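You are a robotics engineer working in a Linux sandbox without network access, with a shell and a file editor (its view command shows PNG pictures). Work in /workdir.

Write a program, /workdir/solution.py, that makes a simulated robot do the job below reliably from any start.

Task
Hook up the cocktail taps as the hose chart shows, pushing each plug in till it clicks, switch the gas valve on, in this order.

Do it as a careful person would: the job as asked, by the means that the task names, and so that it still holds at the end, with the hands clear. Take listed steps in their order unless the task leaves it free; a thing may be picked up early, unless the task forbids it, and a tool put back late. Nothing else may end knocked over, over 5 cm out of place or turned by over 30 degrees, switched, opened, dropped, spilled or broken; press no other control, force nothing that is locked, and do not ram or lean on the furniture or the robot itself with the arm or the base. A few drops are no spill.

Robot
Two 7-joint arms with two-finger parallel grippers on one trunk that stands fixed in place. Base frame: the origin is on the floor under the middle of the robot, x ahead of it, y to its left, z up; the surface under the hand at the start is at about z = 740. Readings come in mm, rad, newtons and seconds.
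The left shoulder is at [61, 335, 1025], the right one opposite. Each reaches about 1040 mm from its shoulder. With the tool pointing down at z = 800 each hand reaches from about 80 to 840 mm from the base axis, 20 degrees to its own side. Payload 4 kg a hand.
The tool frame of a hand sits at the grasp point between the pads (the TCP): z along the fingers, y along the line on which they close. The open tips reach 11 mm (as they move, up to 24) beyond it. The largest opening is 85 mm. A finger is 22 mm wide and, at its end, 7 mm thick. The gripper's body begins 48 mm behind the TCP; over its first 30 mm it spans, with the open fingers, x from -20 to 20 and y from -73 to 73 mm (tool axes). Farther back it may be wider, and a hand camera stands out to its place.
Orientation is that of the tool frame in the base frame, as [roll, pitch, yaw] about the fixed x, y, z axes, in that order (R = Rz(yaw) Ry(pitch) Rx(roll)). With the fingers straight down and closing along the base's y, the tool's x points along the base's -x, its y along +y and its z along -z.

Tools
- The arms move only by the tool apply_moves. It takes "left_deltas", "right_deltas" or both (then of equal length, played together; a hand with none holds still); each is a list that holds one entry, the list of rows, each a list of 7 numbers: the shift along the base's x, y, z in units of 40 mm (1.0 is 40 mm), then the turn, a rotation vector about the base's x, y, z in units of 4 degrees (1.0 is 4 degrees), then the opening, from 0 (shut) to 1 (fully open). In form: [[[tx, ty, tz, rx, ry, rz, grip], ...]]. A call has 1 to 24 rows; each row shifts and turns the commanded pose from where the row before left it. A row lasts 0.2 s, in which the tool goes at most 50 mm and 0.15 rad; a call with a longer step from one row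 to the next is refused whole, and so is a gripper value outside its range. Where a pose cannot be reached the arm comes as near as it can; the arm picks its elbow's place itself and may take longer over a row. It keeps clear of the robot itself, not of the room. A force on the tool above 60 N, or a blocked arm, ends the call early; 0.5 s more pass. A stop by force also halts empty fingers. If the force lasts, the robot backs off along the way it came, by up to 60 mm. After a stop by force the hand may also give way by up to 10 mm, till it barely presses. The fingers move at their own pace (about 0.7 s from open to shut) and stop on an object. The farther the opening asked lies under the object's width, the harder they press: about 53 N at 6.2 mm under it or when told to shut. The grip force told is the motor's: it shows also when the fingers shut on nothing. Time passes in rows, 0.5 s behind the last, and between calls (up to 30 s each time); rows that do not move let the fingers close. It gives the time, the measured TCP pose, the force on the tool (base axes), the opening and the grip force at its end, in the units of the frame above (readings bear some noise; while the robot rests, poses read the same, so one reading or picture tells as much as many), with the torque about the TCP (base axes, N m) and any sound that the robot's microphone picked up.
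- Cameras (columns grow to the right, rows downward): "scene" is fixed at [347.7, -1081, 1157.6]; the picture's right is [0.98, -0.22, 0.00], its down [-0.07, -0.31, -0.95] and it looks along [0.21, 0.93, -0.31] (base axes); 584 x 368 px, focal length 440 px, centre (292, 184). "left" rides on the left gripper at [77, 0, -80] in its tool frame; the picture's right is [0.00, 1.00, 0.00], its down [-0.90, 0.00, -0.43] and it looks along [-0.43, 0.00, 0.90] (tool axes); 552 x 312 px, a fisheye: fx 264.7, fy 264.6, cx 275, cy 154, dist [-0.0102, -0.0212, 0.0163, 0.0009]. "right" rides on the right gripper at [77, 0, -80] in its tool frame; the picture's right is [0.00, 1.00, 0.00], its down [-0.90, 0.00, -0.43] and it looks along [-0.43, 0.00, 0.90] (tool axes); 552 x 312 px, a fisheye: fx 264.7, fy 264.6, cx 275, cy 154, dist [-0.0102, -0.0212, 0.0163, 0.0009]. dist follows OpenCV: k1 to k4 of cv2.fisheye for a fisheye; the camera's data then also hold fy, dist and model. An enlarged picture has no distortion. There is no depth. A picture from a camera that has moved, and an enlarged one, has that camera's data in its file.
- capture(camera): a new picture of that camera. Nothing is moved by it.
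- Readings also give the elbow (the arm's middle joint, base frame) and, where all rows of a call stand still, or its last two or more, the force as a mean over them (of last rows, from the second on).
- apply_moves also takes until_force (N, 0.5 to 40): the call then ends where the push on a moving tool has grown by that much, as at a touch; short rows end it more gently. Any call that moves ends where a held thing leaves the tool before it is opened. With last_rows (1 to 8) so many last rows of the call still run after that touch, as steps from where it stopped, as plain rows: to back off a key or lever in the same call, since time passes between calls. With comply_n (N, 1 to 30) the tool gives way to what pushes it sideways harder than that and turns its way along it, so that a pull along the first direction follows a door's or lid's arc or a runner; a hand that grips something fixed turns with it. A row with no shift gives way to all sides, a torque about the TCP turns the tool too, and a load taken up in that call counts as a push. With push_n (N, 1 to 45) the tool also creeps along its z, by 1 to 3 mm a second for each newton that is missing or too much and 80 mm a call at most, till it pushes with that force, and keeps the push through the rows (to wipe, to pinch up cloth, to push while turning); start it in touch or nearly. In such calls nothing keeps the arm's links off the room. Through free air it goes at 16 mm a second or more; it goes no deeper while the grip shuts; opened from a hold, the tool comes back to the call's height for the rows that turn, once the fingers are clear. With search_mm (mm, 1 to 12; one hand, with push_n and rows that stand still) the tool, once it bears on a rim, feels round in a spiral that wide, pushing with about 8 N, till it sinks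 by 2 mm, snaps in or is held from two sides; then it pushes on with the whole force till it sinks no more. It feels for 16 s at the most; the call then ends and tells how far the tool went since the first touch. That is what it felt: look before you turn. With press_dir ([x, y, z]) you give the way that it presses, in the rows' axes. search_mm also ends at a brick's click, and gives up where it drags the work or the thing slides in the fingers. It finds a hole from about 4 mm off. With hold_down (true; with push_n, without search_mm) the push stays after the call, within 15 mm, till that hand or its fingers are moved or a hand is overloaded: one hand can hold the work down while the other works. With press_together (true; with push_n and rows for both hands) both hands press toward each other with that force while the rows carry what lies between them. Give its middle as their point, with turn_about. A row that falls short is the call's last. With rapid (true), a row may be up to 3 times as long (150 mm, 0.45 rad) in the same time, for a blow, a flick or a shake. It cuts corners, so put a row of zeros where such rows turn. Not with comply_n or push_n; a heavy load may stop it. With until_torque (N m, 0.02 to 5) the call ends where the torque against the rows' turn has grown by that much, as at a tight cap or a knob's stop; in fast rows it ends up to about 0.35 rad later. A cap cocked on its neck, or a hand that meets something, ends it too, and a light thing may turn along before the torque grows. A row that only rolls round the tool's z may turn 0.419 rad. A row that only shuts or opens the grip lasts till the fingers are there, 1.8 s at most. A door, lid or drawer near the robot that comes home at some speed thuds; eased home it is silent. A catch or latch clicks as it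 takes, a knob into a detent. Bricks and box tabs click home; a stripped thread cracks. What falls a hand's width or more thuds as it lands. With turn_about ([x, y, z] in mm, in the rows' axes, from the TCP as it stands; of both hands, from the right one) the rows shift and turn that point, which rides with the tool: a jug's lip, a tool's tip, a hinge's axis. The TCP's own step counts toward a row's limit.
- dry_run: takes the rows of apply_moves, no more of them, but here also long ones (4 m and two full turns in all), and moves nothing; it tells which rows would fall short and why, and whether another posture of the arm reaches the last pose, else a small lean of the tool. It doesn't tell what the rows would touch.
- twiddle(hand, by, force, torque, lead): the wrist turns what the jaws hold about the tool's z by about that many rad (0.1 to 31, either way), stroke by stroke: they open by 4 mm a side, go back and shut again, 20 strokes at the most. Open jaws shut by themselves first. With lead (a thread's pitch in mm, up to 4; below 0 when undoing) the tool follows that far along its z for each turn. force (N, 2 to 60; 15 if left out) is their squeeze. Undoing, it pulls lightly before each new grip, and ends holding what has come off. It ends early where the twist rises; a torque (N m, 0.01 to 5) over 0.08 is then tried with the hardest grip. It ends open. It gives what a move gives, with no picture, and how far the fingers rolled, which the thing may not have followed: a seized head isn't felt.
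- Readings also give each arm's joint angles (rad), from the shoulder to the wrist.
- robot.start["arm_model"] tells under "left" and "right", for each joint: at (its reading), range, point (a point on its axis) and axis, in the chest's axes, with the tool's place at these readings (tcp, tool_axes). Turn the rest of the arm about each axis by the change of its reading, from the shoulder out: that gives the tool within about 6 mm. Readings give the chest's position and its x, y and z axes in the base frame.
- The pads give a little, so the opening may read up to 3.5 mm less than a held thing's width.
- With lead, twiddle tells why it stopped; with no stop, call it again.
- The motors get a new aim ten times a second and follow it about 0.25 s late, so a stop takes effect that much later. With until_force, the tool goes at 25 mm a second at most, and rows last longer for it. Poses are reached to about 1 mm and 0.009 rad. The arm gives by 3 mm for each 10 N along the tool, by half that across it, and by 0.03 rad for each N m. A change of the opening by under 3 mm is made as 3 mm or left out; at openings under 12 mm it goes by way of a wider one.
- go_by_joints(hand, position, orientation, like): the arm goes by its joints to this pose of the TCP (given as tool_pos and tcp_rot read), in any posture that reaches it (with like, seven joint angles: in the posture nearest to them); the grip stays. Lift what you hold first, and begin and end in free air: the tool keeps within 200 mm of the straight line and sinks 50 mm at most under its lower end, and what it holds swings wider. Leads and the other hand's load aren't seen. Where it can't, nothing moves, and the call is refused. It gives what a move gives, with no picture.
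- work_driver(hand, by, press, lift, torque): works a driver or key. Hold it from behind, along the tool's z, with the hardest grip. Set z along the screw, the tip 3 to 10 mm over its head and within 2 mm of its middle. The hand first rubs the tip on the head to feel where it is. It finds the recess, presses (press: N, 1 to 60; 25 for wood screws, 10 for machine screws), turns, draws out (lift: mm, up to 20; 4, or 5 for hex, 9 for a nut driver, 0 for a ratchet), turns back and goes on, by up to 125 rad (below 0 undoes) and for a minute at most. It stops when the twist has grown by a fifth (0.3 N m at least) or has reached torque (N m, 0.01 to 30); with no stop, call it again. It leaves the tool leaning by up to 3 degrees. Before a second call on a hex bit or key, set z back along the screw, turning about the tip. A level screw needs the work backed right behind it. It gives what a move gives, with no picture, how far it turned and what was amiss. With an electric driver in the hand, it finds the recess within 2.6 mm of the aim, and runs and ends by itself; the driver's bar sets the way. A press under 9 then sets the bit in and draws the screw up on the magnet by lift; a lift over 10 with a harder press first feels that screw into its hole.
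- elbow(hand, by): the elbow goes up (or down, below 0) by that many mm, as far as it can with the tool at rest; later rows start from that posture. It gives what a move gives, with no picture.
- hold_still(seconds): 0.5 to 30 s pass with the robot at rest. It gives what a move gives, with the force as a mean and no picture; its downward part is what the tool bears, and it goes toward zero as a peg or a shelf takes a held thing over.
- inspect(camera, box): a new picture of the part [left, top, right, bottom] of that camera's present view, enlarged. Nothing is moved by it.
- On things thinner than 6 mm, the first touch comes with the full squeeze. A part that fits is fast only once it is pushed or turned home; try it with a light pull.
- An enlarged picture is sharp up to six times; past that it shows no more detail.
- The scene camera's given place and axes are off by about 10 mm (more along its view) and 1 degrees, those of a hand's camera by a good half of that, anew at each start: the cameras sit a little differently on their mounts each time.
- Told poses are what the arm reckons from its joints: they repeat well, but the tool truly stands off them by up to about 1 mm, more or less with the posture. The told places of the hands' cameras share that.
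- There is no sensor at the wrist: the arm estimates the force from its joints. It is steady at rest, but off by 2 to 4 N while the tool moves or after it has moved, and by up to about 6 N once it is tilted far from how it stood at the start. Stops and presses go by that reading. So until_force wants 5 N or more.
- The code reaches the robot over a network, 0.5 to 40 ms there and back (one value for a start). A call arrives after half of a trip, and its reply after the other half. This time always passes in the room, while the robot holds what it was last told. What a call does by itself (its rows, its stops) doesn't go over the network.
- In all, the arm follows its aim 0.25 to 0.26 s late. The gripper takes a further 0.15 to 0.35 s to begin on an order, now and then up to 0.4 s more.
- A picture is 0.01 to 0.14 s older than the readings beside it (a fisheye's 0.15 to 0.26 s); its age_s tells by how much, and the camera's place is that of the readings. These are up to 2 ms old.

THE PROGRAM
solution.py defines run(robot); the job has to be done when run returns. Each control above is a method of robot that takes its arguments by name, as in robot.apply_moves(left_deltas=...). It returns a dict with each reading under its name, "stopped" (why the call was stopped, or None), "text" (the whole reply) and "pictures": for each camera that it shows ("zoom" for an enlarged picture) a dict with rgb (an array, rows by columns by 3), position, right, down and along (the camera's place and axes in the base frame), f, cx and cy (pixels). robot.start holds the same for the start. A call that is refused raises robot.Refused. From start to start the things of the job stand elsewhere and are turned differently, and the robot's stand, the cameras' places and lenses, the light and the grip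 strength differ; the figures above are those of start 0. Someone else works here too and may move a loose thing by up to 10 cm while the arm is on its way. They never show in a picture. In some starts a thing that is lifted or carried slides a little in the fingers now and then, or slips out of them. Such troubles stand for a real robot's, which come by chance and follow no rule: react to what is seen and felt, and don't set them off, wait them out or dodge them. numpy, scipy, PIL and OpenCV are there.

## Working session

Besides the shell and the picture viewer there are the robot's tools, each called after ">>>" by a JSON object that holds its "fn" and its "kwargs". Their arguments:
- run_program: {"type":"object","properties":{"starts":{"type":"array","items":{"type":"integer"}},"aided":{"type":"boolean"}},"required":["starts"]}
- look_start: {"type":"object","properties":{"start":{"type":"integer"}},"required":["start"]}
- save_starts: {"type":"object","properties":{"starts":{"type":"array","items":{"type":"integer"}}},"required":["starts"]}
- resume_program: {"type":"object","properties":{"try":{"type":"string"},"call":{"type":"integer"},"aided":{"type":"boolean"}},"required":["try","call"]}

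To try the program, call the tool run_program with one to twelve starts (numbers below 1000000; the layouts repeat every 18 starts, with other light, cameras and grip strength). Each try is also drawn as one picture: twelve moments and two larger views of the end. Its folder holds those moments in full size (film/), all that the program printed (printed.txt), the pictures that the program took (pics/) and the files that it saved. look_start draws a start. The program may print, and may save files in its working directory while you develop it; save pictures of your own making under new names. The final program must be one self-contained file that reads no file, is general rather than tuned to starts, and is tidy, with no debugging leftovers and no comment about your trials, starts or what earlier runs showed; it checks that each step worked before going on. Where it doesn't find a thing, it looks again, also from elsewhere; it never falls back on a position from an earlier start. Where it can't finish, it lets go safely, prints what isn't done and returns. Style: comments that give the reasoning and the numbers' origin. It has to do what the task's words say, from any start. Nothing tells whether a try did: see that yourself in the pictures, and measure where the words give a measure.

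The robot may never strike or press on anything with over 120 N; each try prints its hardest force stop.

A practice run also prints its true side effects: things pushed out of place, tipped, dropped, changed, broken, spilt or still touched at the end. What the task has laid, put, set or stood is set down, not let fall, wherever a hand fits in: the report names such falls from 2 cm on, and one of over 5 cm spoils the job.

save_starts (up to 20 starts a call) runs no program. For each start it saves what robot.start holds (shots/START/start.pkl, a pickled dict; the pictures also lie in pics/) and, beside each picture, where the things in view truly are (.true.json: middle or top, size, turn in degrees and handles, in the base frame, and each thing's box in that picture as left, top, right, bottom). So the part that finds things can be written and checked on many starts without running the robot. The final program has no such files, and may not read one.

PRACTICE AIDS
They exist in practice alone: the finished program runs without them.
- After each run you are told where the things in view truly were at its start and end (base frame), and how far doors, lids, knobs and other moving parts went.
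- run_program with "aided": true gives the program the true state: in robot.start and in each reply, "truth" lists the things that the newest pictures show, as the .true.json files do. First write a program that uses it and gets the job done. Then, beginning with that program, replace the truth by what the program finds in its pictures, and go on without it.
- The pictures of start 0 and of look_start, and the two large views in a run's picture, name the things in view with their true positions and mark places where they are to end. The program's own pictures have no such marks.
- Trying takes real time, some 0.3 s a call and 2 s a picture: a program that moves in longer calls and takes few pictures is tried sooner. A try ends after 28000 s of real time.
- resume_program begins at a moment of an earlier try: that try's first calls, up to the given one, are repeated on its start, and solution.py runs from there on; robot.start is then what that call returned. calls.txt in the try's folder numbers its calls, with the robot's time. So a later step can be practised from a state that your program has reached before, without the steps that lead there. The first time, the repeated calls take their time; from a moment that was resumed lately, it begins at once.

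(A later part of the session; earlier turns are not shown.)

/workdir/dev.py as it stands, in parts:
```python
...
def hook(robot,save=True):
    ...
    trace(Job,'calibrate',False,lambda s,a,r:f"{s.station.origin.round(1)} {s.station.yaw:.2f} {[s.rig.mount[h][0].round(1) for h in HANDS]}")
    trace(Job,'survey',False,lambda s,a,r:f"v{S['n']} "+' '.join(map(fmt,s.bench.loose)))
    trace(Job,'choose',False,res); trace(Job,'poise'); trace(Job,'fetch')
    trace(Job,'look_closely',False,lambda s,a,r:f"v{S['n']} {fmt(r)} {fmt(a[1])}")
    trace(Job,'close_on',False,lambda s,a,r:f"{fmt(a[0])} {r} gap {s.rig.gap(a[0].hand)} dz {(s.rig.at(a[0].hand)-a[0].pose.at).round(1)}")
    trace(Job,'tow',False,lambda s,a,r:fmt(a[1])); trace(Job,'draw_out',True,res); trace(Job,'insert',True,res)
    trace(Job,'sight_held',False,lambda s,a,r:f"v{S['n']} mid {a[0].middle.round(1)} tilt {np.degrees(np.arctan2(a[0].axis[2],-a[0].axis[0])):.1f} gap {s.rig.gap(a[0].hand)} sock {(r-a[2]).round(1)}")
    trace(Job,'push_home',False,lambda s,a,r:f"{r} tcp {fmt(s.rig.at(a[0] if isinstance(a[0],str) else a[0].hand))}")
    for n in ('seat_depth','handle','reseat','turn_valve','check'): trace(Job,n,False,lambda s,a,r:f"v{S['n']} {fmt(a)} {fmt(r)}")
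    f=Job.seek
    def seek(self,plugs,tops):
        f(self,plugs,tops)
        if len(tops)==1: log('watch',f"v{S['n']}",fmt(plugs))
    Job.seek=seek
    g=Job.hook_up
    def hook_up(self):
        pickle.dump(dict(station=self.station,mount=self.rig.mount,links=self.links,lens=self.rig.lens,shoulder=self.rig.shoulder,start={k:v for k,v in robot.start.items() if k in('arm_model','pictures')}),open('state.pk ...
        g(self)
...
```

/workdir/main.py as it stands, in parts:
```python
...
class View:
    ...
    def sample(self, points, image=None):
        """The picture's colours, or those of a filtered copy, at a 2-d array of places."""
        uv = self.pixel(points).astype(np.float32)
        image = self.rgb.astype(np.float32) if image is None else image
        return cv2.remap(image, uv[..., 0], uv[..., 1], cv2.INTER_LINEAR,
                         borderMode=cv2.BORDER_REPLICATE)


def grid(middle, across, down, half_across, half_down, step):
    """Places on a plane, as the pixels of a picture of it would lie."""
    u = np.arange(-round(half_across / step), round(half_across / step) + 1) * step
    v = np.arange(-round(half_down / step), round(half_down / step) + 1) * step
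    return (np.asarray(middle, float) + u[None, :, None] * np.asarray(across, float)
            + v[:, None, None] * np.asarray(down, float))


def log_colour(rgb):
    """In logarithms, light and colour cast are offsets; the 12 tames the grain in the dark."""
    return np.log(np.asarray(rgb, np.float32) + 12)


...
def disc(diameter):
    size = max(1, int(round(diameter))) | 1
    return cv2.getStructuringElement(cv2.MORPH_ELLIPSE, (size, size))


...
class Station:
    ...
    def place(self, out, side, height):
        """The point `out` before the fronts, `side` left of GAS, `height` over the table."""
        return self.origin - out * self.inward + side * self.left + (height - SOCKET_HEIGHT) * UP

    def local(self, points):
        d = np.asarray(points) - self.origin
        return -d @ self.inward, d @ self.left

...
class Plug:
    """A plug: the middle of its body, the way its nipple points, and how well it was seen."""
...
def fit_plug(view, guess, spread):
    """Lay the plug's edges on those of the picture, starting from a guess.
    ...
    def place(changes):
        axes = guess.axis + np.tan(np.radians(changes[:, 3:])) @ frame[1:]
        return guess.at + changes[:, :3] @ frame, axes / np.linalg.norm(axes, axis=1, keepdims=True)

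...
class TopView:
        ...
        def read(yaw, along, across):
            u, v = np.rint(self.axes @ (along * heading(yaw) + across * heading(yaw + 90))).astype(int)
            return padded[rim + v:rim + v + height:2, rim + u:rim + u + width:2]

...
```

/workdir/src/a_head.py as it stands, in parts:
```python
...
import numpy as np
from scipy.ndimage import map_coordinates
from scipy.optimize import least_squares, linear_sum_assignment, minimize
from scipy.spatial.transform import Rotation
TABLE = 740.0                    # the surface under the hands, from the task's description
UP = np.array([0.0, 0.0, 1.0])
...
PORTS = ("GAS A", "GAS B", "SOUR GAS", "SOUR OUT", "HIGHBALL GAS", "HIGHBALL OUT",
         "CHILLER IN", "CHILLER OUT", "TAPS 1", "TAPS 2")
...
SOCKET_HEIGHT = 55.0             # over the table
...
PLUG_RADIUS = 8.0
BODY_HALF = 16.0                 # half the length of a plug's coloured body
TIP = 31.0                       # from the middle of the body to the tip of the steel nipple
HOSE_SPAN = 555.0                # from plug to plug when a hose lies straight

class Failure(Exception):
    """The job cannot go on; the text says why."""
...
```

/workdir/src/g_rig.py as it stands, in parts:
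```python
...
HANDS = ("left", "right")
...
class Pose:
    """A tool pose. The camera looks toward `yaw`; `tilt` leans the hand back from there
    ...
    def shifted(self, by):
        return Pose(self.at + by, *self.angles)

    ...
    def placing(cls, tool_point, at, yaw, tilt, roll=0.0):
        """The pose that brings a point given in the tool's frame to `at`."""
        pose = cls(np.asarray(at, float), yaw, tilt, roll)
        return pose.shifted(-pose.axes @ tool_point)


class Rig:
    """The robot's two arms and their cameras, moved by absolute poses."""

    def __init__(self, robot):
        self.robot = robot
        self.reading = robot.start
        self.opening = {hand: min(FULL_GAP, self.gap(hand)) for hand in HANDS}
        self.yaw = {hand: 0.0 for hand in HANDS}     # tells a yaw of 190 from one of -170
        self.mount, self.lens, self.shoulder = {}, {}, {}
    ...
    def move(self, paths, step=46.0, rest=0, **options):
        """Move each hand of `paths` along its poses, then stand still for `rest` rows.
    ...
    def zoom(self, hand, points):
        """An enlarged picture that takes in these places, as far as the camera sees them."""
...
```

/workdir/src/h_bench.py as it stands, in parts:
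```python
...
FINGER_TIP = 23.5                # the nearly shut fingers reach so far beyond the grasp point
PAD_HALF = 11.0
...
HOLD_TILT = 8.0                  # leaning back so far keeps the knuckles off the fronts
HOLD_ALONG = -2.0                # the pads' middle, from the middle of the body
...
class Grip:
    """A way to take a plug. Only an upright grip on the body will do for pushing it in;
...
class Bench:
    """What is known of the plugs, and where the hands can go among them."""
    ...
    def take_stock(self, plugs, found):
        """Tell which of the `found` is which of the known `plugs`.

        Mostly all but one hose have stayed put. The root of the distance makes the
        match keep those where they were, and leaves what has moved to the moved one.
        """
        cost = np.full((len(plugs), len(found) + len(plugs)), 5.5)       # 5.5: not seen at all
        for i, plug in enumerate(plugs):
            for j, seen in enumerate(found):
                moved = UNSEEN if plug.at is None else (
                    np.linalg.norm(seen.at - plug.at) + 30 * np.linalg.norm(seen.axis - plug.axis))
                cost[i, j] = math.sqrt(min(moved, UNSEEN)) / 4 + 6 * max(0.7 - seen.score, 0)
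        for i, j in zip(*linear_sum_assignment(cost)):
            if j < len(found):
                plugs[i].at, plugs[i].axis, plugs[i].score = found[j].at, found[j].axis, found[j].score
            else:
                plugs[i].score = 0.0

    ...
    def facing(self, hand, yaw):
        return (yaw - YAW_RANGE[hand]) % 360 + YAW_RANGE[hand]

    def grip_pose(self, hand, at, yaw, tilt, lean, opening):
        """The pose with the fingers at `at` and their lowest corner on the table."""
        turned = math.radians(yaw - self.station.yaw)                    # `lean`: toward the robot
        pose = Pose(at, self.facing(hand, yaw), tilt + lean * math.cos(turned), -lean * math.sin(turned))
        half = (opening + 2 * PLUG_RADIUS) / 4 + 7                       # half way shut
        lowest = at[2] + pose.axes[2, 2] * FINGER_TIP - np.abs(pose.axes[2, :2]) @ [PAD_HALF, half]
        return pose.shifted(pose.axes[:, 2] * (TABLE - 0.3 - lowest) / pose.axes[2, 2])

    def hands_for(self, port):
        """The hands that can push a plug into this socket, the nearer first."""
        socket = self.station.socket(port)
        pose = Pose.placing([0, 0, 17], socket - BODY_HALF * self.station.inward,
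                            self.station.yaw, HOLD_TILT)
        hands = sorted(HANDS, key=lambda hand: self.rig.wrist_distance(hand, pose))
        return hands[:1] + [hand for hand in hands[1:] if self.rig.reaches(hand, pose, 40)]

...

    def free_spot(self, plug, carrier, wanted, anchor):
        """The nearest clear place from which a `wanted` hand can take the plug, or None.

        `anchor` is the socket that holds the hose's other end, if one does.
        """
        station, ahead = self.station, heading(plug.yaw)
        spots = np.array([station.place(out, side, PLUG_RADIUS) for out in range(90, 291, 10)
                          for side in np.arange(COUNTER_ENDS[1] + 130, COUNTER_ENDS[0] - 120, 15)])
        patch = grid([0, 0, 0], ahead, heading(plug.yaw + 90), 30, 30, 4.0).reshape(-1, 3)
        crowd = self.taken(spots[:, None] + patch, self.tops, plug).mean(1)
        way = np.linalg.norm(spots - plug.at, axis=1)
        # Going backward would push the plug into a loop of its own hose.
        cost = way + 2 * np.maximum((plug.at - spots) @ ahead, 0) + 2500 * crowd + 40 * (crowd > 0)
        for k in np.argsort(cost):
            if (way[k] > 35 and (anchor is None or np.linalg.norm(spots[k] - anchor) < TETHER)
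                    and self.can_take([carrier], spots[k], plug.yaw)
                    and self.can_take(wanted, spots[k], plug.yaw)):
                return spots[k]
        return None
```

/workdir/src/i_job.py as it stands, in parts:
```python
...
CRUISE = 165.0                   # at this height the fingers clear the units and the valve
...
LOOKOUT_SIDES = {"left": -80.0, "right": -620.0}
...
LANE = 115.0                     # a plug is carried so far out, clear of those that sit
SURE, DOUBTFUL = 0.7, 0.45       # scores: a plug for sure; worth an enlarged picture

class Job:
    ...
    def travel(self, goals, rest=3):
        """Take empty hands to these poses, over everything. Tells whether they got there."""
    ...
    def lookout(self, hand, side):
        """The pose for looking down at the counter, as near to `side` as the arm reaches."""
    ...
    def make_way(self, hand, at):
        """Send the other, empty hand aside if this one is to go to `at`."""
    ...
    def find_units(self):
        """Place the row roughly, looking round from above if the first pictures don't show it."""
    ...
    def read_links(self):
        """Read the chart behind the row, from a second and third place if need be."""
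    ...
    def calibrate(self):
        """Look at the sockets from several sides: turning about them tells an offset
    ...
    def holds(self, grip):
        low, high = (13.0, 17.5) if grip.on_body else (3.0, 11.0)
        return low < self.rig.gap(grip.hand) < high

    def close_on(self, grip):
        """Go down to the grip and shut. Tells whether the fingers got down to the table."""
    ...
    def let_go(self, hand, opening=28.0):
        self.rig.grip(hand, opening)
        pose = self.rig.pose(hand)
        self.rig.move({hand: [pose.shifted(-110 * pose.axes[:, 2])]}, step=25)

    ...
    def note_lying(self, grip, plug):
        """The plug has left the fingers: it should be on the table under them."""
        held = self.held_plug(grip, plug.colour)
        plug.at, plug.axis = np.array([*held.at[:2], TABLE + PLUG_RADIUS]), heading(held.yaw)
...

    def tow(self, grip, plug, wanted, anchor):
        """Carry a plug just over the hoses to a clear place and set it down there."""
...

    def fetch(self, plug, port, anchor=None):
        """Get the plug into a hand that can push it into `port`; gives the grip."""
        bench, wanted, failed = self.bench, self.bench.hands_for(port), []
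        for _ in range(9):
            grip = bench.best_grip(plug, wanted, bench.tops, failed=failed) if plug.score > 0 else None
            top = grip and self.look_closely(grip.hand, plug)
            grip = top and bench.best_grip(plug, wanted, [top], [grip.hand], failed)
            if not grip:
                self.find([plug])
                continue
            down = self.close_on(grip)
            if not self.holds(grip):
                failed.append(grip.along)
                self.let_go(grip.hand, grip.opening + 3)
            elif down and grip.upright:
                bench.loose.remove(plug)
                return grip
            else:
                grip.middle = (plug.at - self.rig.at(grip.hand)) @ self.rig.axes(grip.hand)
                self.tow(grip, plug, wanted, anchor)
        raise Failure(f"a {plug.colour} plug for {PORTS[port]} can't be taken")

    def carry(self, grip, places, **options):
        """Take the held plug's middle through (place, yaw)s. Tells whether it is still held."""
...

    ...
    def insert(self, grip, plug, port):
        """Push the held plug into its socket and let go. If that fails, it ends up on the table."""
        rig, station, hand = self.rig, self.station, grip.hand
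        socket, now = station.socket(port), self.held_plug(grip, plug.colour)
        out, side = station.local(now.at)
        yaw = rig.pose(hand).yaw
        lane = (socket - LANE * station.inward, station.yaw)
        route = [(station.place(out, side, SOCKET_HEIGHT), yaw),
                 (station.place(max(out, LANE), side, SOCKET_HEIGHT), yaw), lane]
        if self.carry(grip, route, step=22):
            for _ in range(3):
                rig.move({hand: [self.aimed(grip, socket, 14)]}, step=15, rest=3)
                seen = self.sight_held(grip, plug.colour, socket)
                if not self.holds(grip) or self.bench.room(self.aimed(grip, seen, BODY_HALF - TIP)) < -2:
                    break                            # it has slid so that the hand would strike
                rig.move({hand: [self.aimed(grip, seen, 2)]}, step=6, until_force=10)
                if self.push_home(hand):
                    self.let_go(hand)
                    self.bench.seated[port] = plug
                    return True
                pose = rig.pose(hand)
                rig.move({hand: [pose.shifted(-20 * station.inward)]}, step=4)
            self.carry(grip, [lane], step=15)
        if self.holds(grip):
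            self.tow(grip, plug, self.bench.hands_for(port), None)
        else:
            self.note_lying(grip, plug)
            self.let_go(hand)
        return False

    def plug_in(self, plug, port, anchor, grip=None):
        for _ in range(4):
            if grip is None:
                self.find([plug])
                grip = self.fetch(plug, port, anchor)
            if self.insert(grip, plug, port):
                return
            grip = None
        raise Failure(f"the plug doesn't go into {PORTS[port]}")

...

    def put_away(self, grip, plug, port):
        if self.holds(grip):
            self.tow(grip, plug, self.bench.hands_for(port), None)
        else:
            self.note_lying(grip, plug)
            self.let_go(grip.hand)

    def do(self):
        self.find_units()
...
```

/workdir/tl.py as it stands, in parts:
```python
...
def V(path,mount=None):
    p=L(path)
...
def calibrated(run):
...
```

View /workdir/v/a.png

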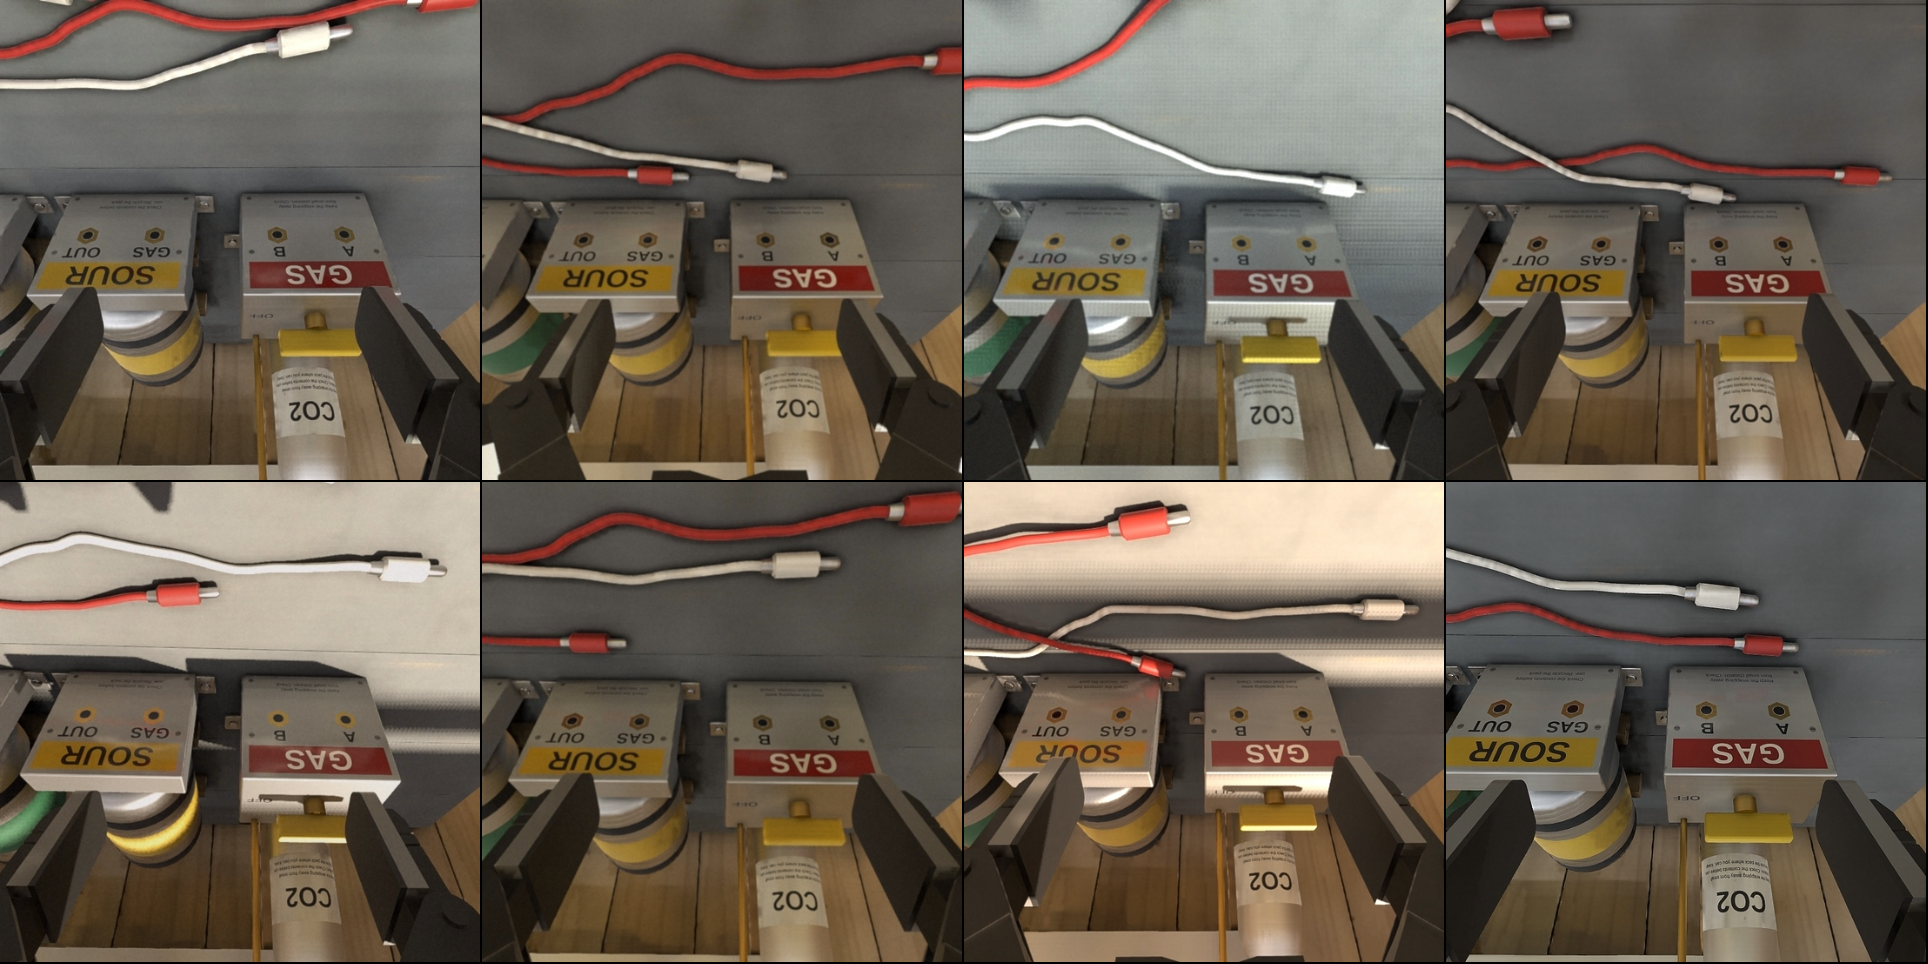

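```bash
cd /workdir && ./py - <<'EOF'
import re
p='src/i_job.py'; s=open(p).read()
a=s.index('            self.carry(grip, [lane], step=15)\n        if self.holds(grip):')
b=s.index('    def plug_in(')
s=s[:a]+'''            self.carry(grip, [lane], step=15)
        self.put_away(grip, plug, port)
        return False

'''+s[b:]
a=s.index('    def put_away(')
s=s[:a]+'''    # -- checking

    def look_at_port(self, port):
        """The plug that is seen in a socket, home or not, or None."""
        rig, station, hand = self.rig, self.station, self.bench.hands_for(port)[0]
        socket = station.socket(port)
        over = Pose(socket - 35 * station.inward + (CRUISE - SOCKET_HEIGHT) * UP, station.yaw, HOLD_TILT)
        self.make_way(hand, over.at)
        self.travel({hand: over})
        view = rig.zoom(hand, grid(socket - 25 * station.inward, station.left, station.inward, 40, 40, 40))
        return seated_plug(view, station, port, self.bench.seated[port].colour)

    def check(self, ports):
        """Look that these sockets have their plugs home, and mend those that haven't.
        Tells whether nothing was amiss."""
        station, bench, sound = self.station, self.bench, True
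        for port in ports:
            seen = self.look_at_port(port)
            if seen and station.local(seen.at)[0] < BODY_HALF + 3.5:
                continue
            if not MEND:
                continue
            sound, plug, grip = False, bench.seated.pop(port), None
            if seen:
                grip = bench.grip_in_socket(seen, port)
                if not (self.close_on(grip) and self.holds(grip)):
                    self.let_go(grip.hand)
                    grip = None
            if grip is None:
                plug.at = None
                bench.loose.append(plug)
            partner = next(i + j - port for i, j, _ in self.links if port in (i, j))
            self.plug_in(plug, port, station.socket(partner) if partner in bench.seated else None, grip)
        return sound

    # -- the valve

    def look_at_valve(self):
        """The handle's middle and its turn from OFF, seen from over it."""
        rig, station = self.rig, self.station
        pivot = station.place(*HANDLE_PLACE)
        self.make_way("left", pivot)
        rig.opening["left"] = 60.0
        for back, up in ((20, 95), (45, 110), (10, 80)):
            self.travel({"left": Pose(pivot - back * station.inward + up * UP, station.yaw, HOLD_TILT)})
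            view = rig.zoom("left", grid(pivot, station.left, station.inward, 55, 55, 55))
            handle = find_handle(view, station)
            if handle:
                return handle
        raise Failure("the valve's handle isn't seen")

    def turn_valve(self, middle, turned, torque):
        """Turn the handle to ON with a finger behind each of its arms.

        It isn't gripped, so the hand can keep leaning toward the robot, which it needs
        for reach. The last degrees go slowly, till the stop is felt.
        """
        rig, station = self.rig, self.station
        # The fingers' inner corners touch the handle when they lag it by this angle.
        lag = math.degrees(math.atan2(PAD_HALF, VALVE_OPENING / 2)
                           + math.asin(HANDLE_HALF[1] / math.hypot(PAD_HALF, VALVE_OPENING / 2)))

        def at(turn):
            yaw = turn - lag
            return Pose.placing([0, 0, 11], middle, station.yaw + yaw, *leaning(HOLD_TILT, yaw))

        start = at(turned - 25)
        rig.opening["left"] = VALVE_OPENING
        if (rig.move({"left": [start.shifted(70 * UP), start.shifted(30 * UP)]}, step=20)
                and rig.move({"left": [start]}, step=5, until_force=10)):
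            slow = max(turned - 10, 75)
            if rig.move({"left": [at(turn) for turn in np.arange(turned - 20, slow, 5)]}, until_torque=3):
                rig.move({"left": [at(turn) for turn in np.arange(slow, 102, 1.2)]}, until_torque=torque)
            reached = rig.pose("left").yaw - station.yaw + lag
            rig.move({"left": [at(reached - 15)]})
        rig.move({"left": [rig.pose("left").shifted(70 * UP)]}, step=20)

    def open_valve(self):
        torques = [0.8, 1.5, 2.2]
        middle, turned = self.look_at_valve()
        while turned < 85:
            if not torques:
                raise Failure("the gas valve doesn't turn all the way")
            self.turn_valve(middle, turned, torques.pop(0))
            middle, turned = self.look_at_valve()
        self.valve_open = True

    # -- the whole job

    def do(self):
        self.find_units()
        self.read_links()
        self.calibrate()
        self.bench = Bench(self.rig, self.station, self.links)
        self.hook_up()
        if not any(self.check(range(len(PORTS))) for _ in range(3)):
            raise Failure("the plugs don't stay in")
        self.open_valve()

    def leave(self):
        """Set down whatever is still held, and take both hands up and away."""
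        if self.station is None:
            return
        rig = self.rig
        for hand in HANDS:
            if rig.opening[hand] == 0:
                pose = rig.pose(hand)
                rig.move({hand: [pose.shifted(UP * (TABLE + FINGER_TIP + 2 - pose.at[2]))]}, step=5, until_force=8)
                self.let_go(hand)
        self.travel({hand: self.lookout(hand, LOOKOUT_SIDES[hand]) for hand in HANDS}, rest=0)

    def undone(self):
        seated = self.bench.seated if self.bench else {}
        return ([f"plug into {name}" for port, name in enumerate(PORTS) if port not in seated]
                + ["gas valve on"] * (not self.valve_open))


def run(robot):
    job = Job(robot)
    for step in (job.do, job.leave):
        try:
            step()
        except (Failure, robot.Refused) as trouble:
            print("Stopped:", trouble)
    print("Not done: " + ", ".join(job.undone()) if job.undone() else "All hoses are in and the gas is on.")
'''
s=s.replace('''    def fetch(self, plug, port, anchor=None):''','''    def put_away(self, grip, plug, port):
        if self.holds(grip):
            self.tow(grip, plug, self.bench.hands_for(port), None)
        else:
            self.note_lying(grip, plug)
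            self.let_go(grip.hand)

    def fetch(self, plug, port, anchor=None):''')
s=s.replace('''SURE, DOUBTFUL = 0.7, 0.45 ''','''VALVE_OPENING = 42.0             # the fingers then bear 7 mm inside the handle's ends
MEND = False
SURE, DOUBTFUL = 0.7, 0.45 ''')
open(p,'w').write(s)

p='src/h_bench.py'; s=open(p).read()
s=s.replace('''        turned = math.radians(yaw - self.station.yaw)                    # `lean`: toward the robot
        pose = Pose(at, self.facing(hand, yaw), tilt + lean * math.cos(turned), -lean * math.sin(turned))
''','''        back, roll = leaning(lean, yaw - self.station.yaw)
        pose = Pose(at, self.facing(hand, yaw), tilt + back, roll)
''')
s=s.replace('''    def free_spot(''','''    def grip_in_socket(self, plug, port):
        """The upright grip on a plug that hangs in its socket."""
        hand, at = self.hands_for(port)[0], plug.at + HOLD_ALONG * plug.axis
        raised = (plug.at[2] - TABLE - PLUG_RADIUS) * UP
        pose = self.grip_pose(hand, at - raised, plug.yaw, HOLD_TILT, 0, 28).shifted(raised)
        return Grip(hand, pose, 28, HOLD_ALONG, True, 0, (plug.at - pose.at) @ pose.axes, plug.axis @ pose.axes)

    def free_spot(''')
open(p,'w').write(s)

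p='src/g_rig.py'; s=open(p).read()
s=s.replace('''class Rig:''','''def leaning(lean, yaw):
    """The tilt and roll that lean a hand toward the robot when it is turned by `yaw`."""
    return lean * math.cos(math.radians(yaw)), -lean * math.sin(math.radians(yaw))


class Rig:''')
open(p,'w').write(s)

p='src/a_head.py'; s=open(p).read()
s=s.replace('''HOSE_SPAN = 555.0 ''','''HANDLE_PLACE = (-35.5, 0.0, 136.0)     # the valve's T-handle on GAS: out, side, height
HANDLE_HALF = (30.0, 6.0)        # half its length and thickness
HOSE_SPAN = 555.0 ''')
s=s.replace("from scipy.ndimage import map_coordinates\n","").replace("linear_sum_assignment, minimize","linear_sum_assignment")
open(p,'w').write(s)

open('src/f_checks.py','w').write('''def seated_plug(view, station, port, colour):
    """The plug seen in this socket, or None. The nipple is hidden, so it scores less."""
    starts = [Plug(colour, station.socket(port) - (BODY_HALF + out) * station.inward, station.inward)
              for out in (0, 5, 10)]
    plug = max((fit_plug(view, start, (5, 1.5, 0, 2, 0)) for start in starts), key=lambda fit: fit.score)
    return plug if plug.score > 0.3 else None


# ---------------------------------------------------------------------------- the valve

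def find_handle(view, station):
    """The yellow handle's middle and its turn from OFF (along the row), or None."""
    step = 0.5
    places = grid(station.place(*HANDLE_PLACE), station.left, station.inward, 48, 48, step)
    logs = cv2.GaussianBlur(log_colour(view.sample(places)), (0, 0), 1.5)
    yellow = logs[..., 1] - logs[..., 2]
    mask = (yellow > np.median(yellow) + 0.3).astype(np.uint8)
    mask = cv2.morphologyEx(mask, cv2.MORPH_OPEN, disc(8 / step))        # drops the copper pipe
    labels = cv2.connectedComponents(mask)[1]
    label = labels[len(labels) // 2, len(labels) // 2]
    if label == 0:
        return None
    points = places[labels == label]
    spreads, ways = np.linalg.eigh(np.cov(points[:, :2].T))
    length = math.sqrt(12 * spreads[1])                                  # of an even bar
    if not 0.8 < length / (2 * HANDLE_HALF[0]) < 1.4:
        return None
    turned = math.degrees(math.atan2(ways[1, 1], ways[0, 1])) - station.yaw - 90
    return points.mean(0), (turned + 45) % 180 - 45


''')
p='dev.py'; s=open(p).read()
s=s.replace("('seat_depth','handle','reseat','turn_valve','check')","('look_at_port','look_at_valve','turn_valve','check')")
open(p,'w').write(s)
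EOF
./build.sh && ./py -c "
from tl import *
for i in (0,3,4,5,9,12,16,10):
    T,ts,m=calibrated(f'runs/008_start{i}')
    v=V(f'runs/008_start{i}/v003_calib_left.pkl',m['left'])
    h=find_handle(v,ts); print(i,h and (np.round(ts.local(h[0]),1),round(h[1],1)))
"; cat py build.sh
```

```text
0 (array([-46.8,   3.2]), -26.0)
3 (array([-45.3,   1.3]), -31.3)
4 (array([-44.6,   3. ]), -12.1)
5 (array([-46.4,   2.8]), -20.9)
9 (array([-42.7,  -4.6]), -9.5)
12 (array([-45. ,   2.6]), -16.2)
16 (array([-41.1,   1.5]), -14.6)
10 (array([-46. ,   3.3]), -21.1)
#!/bin/sh
cd /workdir; PYTHONPATH=/workdir:$PYTHONPATH exec python3 "$@"
#!/bin/sh
cd /workdir; cat src/*.py > main.py; python3 -c "import main"
```

>>> {"fn": "run_program", "kwargs": {"starts": [0,3,5,9], "aided": true}}

```text
start 0: the program ran to its end; ended at 755 s after 559 calls; force stops 2, the hardest at 87 N; side effects: none; picture: runs/010_start0/film.png
truly, at the start (base frame, mm): red hose middle [481.0, -24.0, 744.0]; red plug middle [451.0, 252.0, 748.0], turned 5.0 degrees; red plug middle [510.0, -300.0, 748.0], turned 6.0 degrees; red hose middle [425.0, -66.0, 744.0]; red plug middle [390.0, 209.0, 748.0], turned 5.0 degrees; red plug middle [497.0, -333.0, 748.0], turned -159.0 degrees; white hose middle [531.0, -102.0, 744.0]; white plug middle [476.0, 170.0, 748.0], turned 11.0 degrees; white plug middle [585.0, -374.0, 748.0], turned 3.0 degrees; white hose middle [434.0, -263.0, 745.0]; white plug middle [447.0, 13.0, 748.0], turned -11.0 degrees; white plug middle [455.0, -539.0, 748.0], turned -171.0 degrees; white hose middle [361.0, -153.0, 744.0]; white plug middle [358.0, 125.0, 748.0], turned 0.0 degrees; white plug middle [364.0, -430.0, 748.0], turned -16.0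 degrees; gas valve middle [656.0, 190.0, 876.0], turned to 0.0 degrees (shut 0.0, open 90.0)
truly, at the end (base frame, mm): red hose middle [479.0, 21.0, 767.0]; red plug middle [607.0, 160.0, 795.0], turned -90.0 degrees; red plug middle [607.0, -120.0, 795.0], turned -165.0 degrees; red hose middle [468.0, 139.0, 768.0]; red plug middle [607.0, 220.0, 795.0], turned -100.0 degrees; red plug middle [607.0, 50.0, 795.0], turned -124.0 degrees; white hose middle [488.0, -160.0, 767.0]; white plug middle [607.0, -10.0, 795.0], turned 88.0 degrees; white plug middle [607.0, -290.0, 795.0], turned 92.0 degrees; white hose middle [496.0, -326.0, 776.0]; white plug middle [606.0, -180.0, 794.0], turned -52.0 degrees; white plug middle [607.0, -520.0, 795.0], turned 92.0 degrees; white hose middle [363.0, -453.0, 719.0]; white plug middle [237.0, -444.0, 512.0], turned -35.0 degrees; white plug middle [608.0, -460.0, 795.0], turned 83.0 degrees; gas valve middle [656.0, 190.0, 876.0], turned to 0.0 degrees (shut 0.0, open 90.0)
truly, parts that move: gas valve turns from 0 (shut) to 90 (open) degrees: 0 at the start, 0 to 0 on the way, 0 at the end
Stopped: a white plug for CHILLER OUT can't be taken
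Not done: plug into CHILLER OUT, gas valve on
seated [0, 1, 2, 3, 4, 5, 6, 8, 9] real 2031

start 3: the program ran to its end; ended at 372 s after 305 calls; force stops 0; side effects: none; picture: runs/010_start3/film.png
truly, at the start (base frame, mm): red hose middle [512.0, 61.0, 745.0]; red plug middle [479.0, 337.0, 748.0], turned 2.0 degrees; red plug middle [564.0, -211.0, 753.0], turned 173.0 degrees; red hose middle [562.0, -166.0, 744.0]; red plug middle [582.0, 111.0, 748.0], turned -5.0 degrees; red plug middle [543.0, -443.0, 748.0], turned -5.0 degrees; white hose middle [531.0, -71.0, 745.0]; white plug middle [577.0, 203.0, 748.0], turned 170.0 degrees; white plug middle [490.0, -346.0, 748.0], turned -10.0 degrees; white hose middle [423.0, -251.0, 744.0]; white plug middle [414.0, 25.0, 748.0], turned -7.0 degrees; white plug middle [460.0, -526.0, 748.0], turned -170.0 degrees; white hose middle [372.0, 15.0, 744.0]; white plug middle [411.0, 289.0, 748.0], turned -8.0 degrees; white plug middle [338.0, -261.0, 748.0], turned -9.0 degrees; gas valve middle [656.0, 240.0, 876.0], turned to 0.0 degrees (shut 0.0, open 90.0)
truly, at the end (base frame, mm): red hose middle [505.0, 48.0, 744.0]; red plug middle [477.0, 325.0, 748.0], turned 7.0 degrees; red plug middle [532.0, -229.0, 748.0], turned 7.0 degrees; red hose middle [482.0, 19.0, 745.0]; red plug middle [533.0, 291.0, 748.0], turned 175.0 degrees; red plug middle [460.0, -256.0, 747.0], turned 4.0 degrees; white hose middle [479.0, -103.0, 767.0]; white plug middle [607.0, 40.0, 795.0], turned 89.0 degrees; white plug middle [607.0, -240.0, 795.0], turned 90.0 degrees; white hose middle [413.0, -252.0, 744.0]; white plug middle [381.0, 23.0, 748.0], turned -1.0 degrees; white plug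 middle [460.0, -525.0, 748.0], turned 8.0 degrees; white hose middle [372.0, 15.0, 744.0]; white plug middle [411.0, 289.0, 748.0], turned -7.0 degrees; white plug middle [338.0, -261.0, 748.0], turned -8.0 degrees; gas valve middle [656.0, 240.0, 876.0], turned to 0.0 degrees (shut 0.0, open 90.0)
truly, parts that move: gas valve turns from 0 (shut) to 90 (open) degrees: 0 at the start, 0 to 0 on the way, 0 at the end
Stopped: a red plug for GAS B can't be taken
Not done: plug into GAS A, plug into GAS B, plug into SOUR GAS, plug into HIGHBALL GAS, plug into HIGHBALL OUT, plug into CHILLER OUT, plug into TAPS 1, plug into TAPS 2, gas valve on
seated [3, 6] real 949

start 5: the program ran to its end; ended at 543 s after 389 calls; force stops 0; side effects: dr plug2a on the floor; dr plug4a on the floor; picture: runs/010_start5/film.png
truly, at the start (base frame, mm): red hose middle [464.0, 15.0, 744.0]; red plug middle [477.0, 292.0, 748.0], turned -5.0 degrees; red plug middle [449.0, -262.0, 748.0], turned -6.0 degrees; red hose middle [391.0, -246.0, 744.0]; red plug middle [352.0, 28.0, 748.0], turned 5.0 degrees; red plug middle [440.0, -519.0, 748.0], turned 6.0 degrees; white hose middle [388.0, -97.0, 747.0]; white plug middle [501.0, 152.0, 747.0], turned -13.0 degrees; white plug middle [222.0, -318.0, 748.0], turned 142.0 degrees; white hose middle [383.0, -209.0, 748.0]; white plug middle [304.0, 53.0, 747.0], turned 22.0 degrees; white plug middle [396.0, -484.0, 748.0], turned 176.0 degrees; white hose middle [251.0, -174.0, 744.0]; white plug middle [264.0, 103.0, 748.0], turned -3.0 degrees; white plug middle [237.0, -451.0, 748.0], turned -180.0 degrees; gas valve middle [556.0, 190.0, 876.0], turned to 0.0 degrees (shut 0.0, open 90.0)
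truly, at the end (base frame, mm): red hose middle [367.0, 139.0, 767.0]; red plug middle [507.0, 220.0, 794.0], turned -77.0 degrees; red plug middle [507.0, 50.0, 795.0], turned -90.0 degrees; red hose middle [389.0, -246.0, 744.0]; red plug middle [329.0, 25.0, 748.0], turned 13.0 degrees; red plug middle [440.0, -519.0, 748.0], turned 7.0 degrees; white hose middle [345.0, 156.0, 20.0]; white plug middle [374.0, -19.0, 8.0], turned 166.0 degrees; white plug middle [173.0, 93.0, 56.0], turned 157.0 degrees; white hose middle [365.0, -401.0, 769.0]; white plug middle [508.0, -350.0, 795.0], turned -90.0 degrees; white plug middle [508.0, -460.0, 795.0], turned 62.0 degrees; white hose middle [307.0, 178.0, 14.0]; white plug middle [402.0, -21.0, 8.0], turned -177.0 degrees; white plug middle [147.0, 129.0, 55.0], turned -7.0 degrees; gas valve middle [556.0, 190.0, 876.0], turned to 0.0 degrees (shut 0.0, open 90.0)
truly, parts that move: gas valve turns from 0 (shut) to 90 (open) degrees: 0 at the start, 0 to 0 on the way, 0 at the end
Stopped: a white plug for SOUR OUT can't be taken
Not done: plug into GAS B, plug into SOUR OUT, plug into HIGHBALL GAS, plug into HIGHBALL OUT, plug into CHILLER IN, plug into TAPS 2, gas valve on
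seated [0, 2, 7, 8] real 1743

start 9: the program ran to its end; ended at 946 s after 863 calls; force stops 0; side effects: none; picture: runs/010_start9/film.png
truly, at the start (base frame, mm): red hose middle [507.0, -45.0, 744.0]; red plug middle [479.0, 231.0, 748.0], turned 5.0 degrees; red plug middle [534.0, -322.0, 748.0], turned 5.0 degrees; red hose middle [440.0, -89.0, 744.0]; red plug middle [394.0, 184.0, 748.0], turned 7.0 degrees; red plug middle [491.0, -361.0, 748.0], turned 8.0 degrees; white hose middle [452.0, 116.0, 745.0]; white plug middle [455.0, 393.0, 748.0], turned 179.0 degrees; white plug middle [432.0, -160.0, 748.0], turned -24.0 degrees; white hose middle [335.0, -139.0, 744.0]; white plug middle [332.0, 137.0, 748.0], turned -9.0 degrees; white plug middle [355.0, -415.0, 748.0], turned 0.0 degrees; white hose middle [343.0, 43.0, 746.0]; white plug middle [394.0, 316.0, 748.0], turned 171.0 degrees; white plug middle [289.0, -229.0, 748.0], turned -26.0 degrees; gas valve middle [606.0, 340.0, 876.0], turned to 0.0 degrees (shut 0.0, open 90.0)
truly, at the end (base frame, mm): red hose middle [429.0, 177.0, 762.0]; red plug middle [557.0, 310.0, 794.0], turned -29.0 degrees; red plug middle [557.0, 30.0, 794.0], turned -95.0 degrees; red hose middle [489.0, 208.0, 780.0]; red plug middle [557.0, 370.0, 795.0], turned 93.0 degrees; red plug middle [557.0, 200.0, 796.0], turned -81.0 degrees; white hose middle [464.0, -79.0, 771.0]; white plug middle [557.0, 140.0, 795.0], turned 88.0 degrees; white plug middle [499.0, -334.0, 765.0], turned 7.0 degrees; white hose middle [431.0, 48.0, 777.0]; white plug middle [557.0, -139.0, 795.0], turned 86.0 degrees; white plug middle [223.0, 122.0, 733.0], turned -152.0 degrees; white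 hose middle [415.0, -244.0, 767.0]; white plug middle [558.0, -200.0, 795.0], turned -91.0 degrees; white plug middle [557.0, -310.0, 794.0], turned -166.0 degrees; gas valve middle [606.0, 340.0, 876.0], turned to 0.0 degrees (shut 0.0, open 90.0)
truly, parts that move: gas valve turns from 0 (shut) to 90 (open) degrees: 0 at the start, 0 to 0 on the way, 0 at the end
Stopped: a white plug for TAPS 2 can't be taken
Not done: plug into HIGHBALL OUT, plug into TAPS 2, gas valve on
seated [0, 1, 2, 3, 4, 6, 7, 8] real 2966
```

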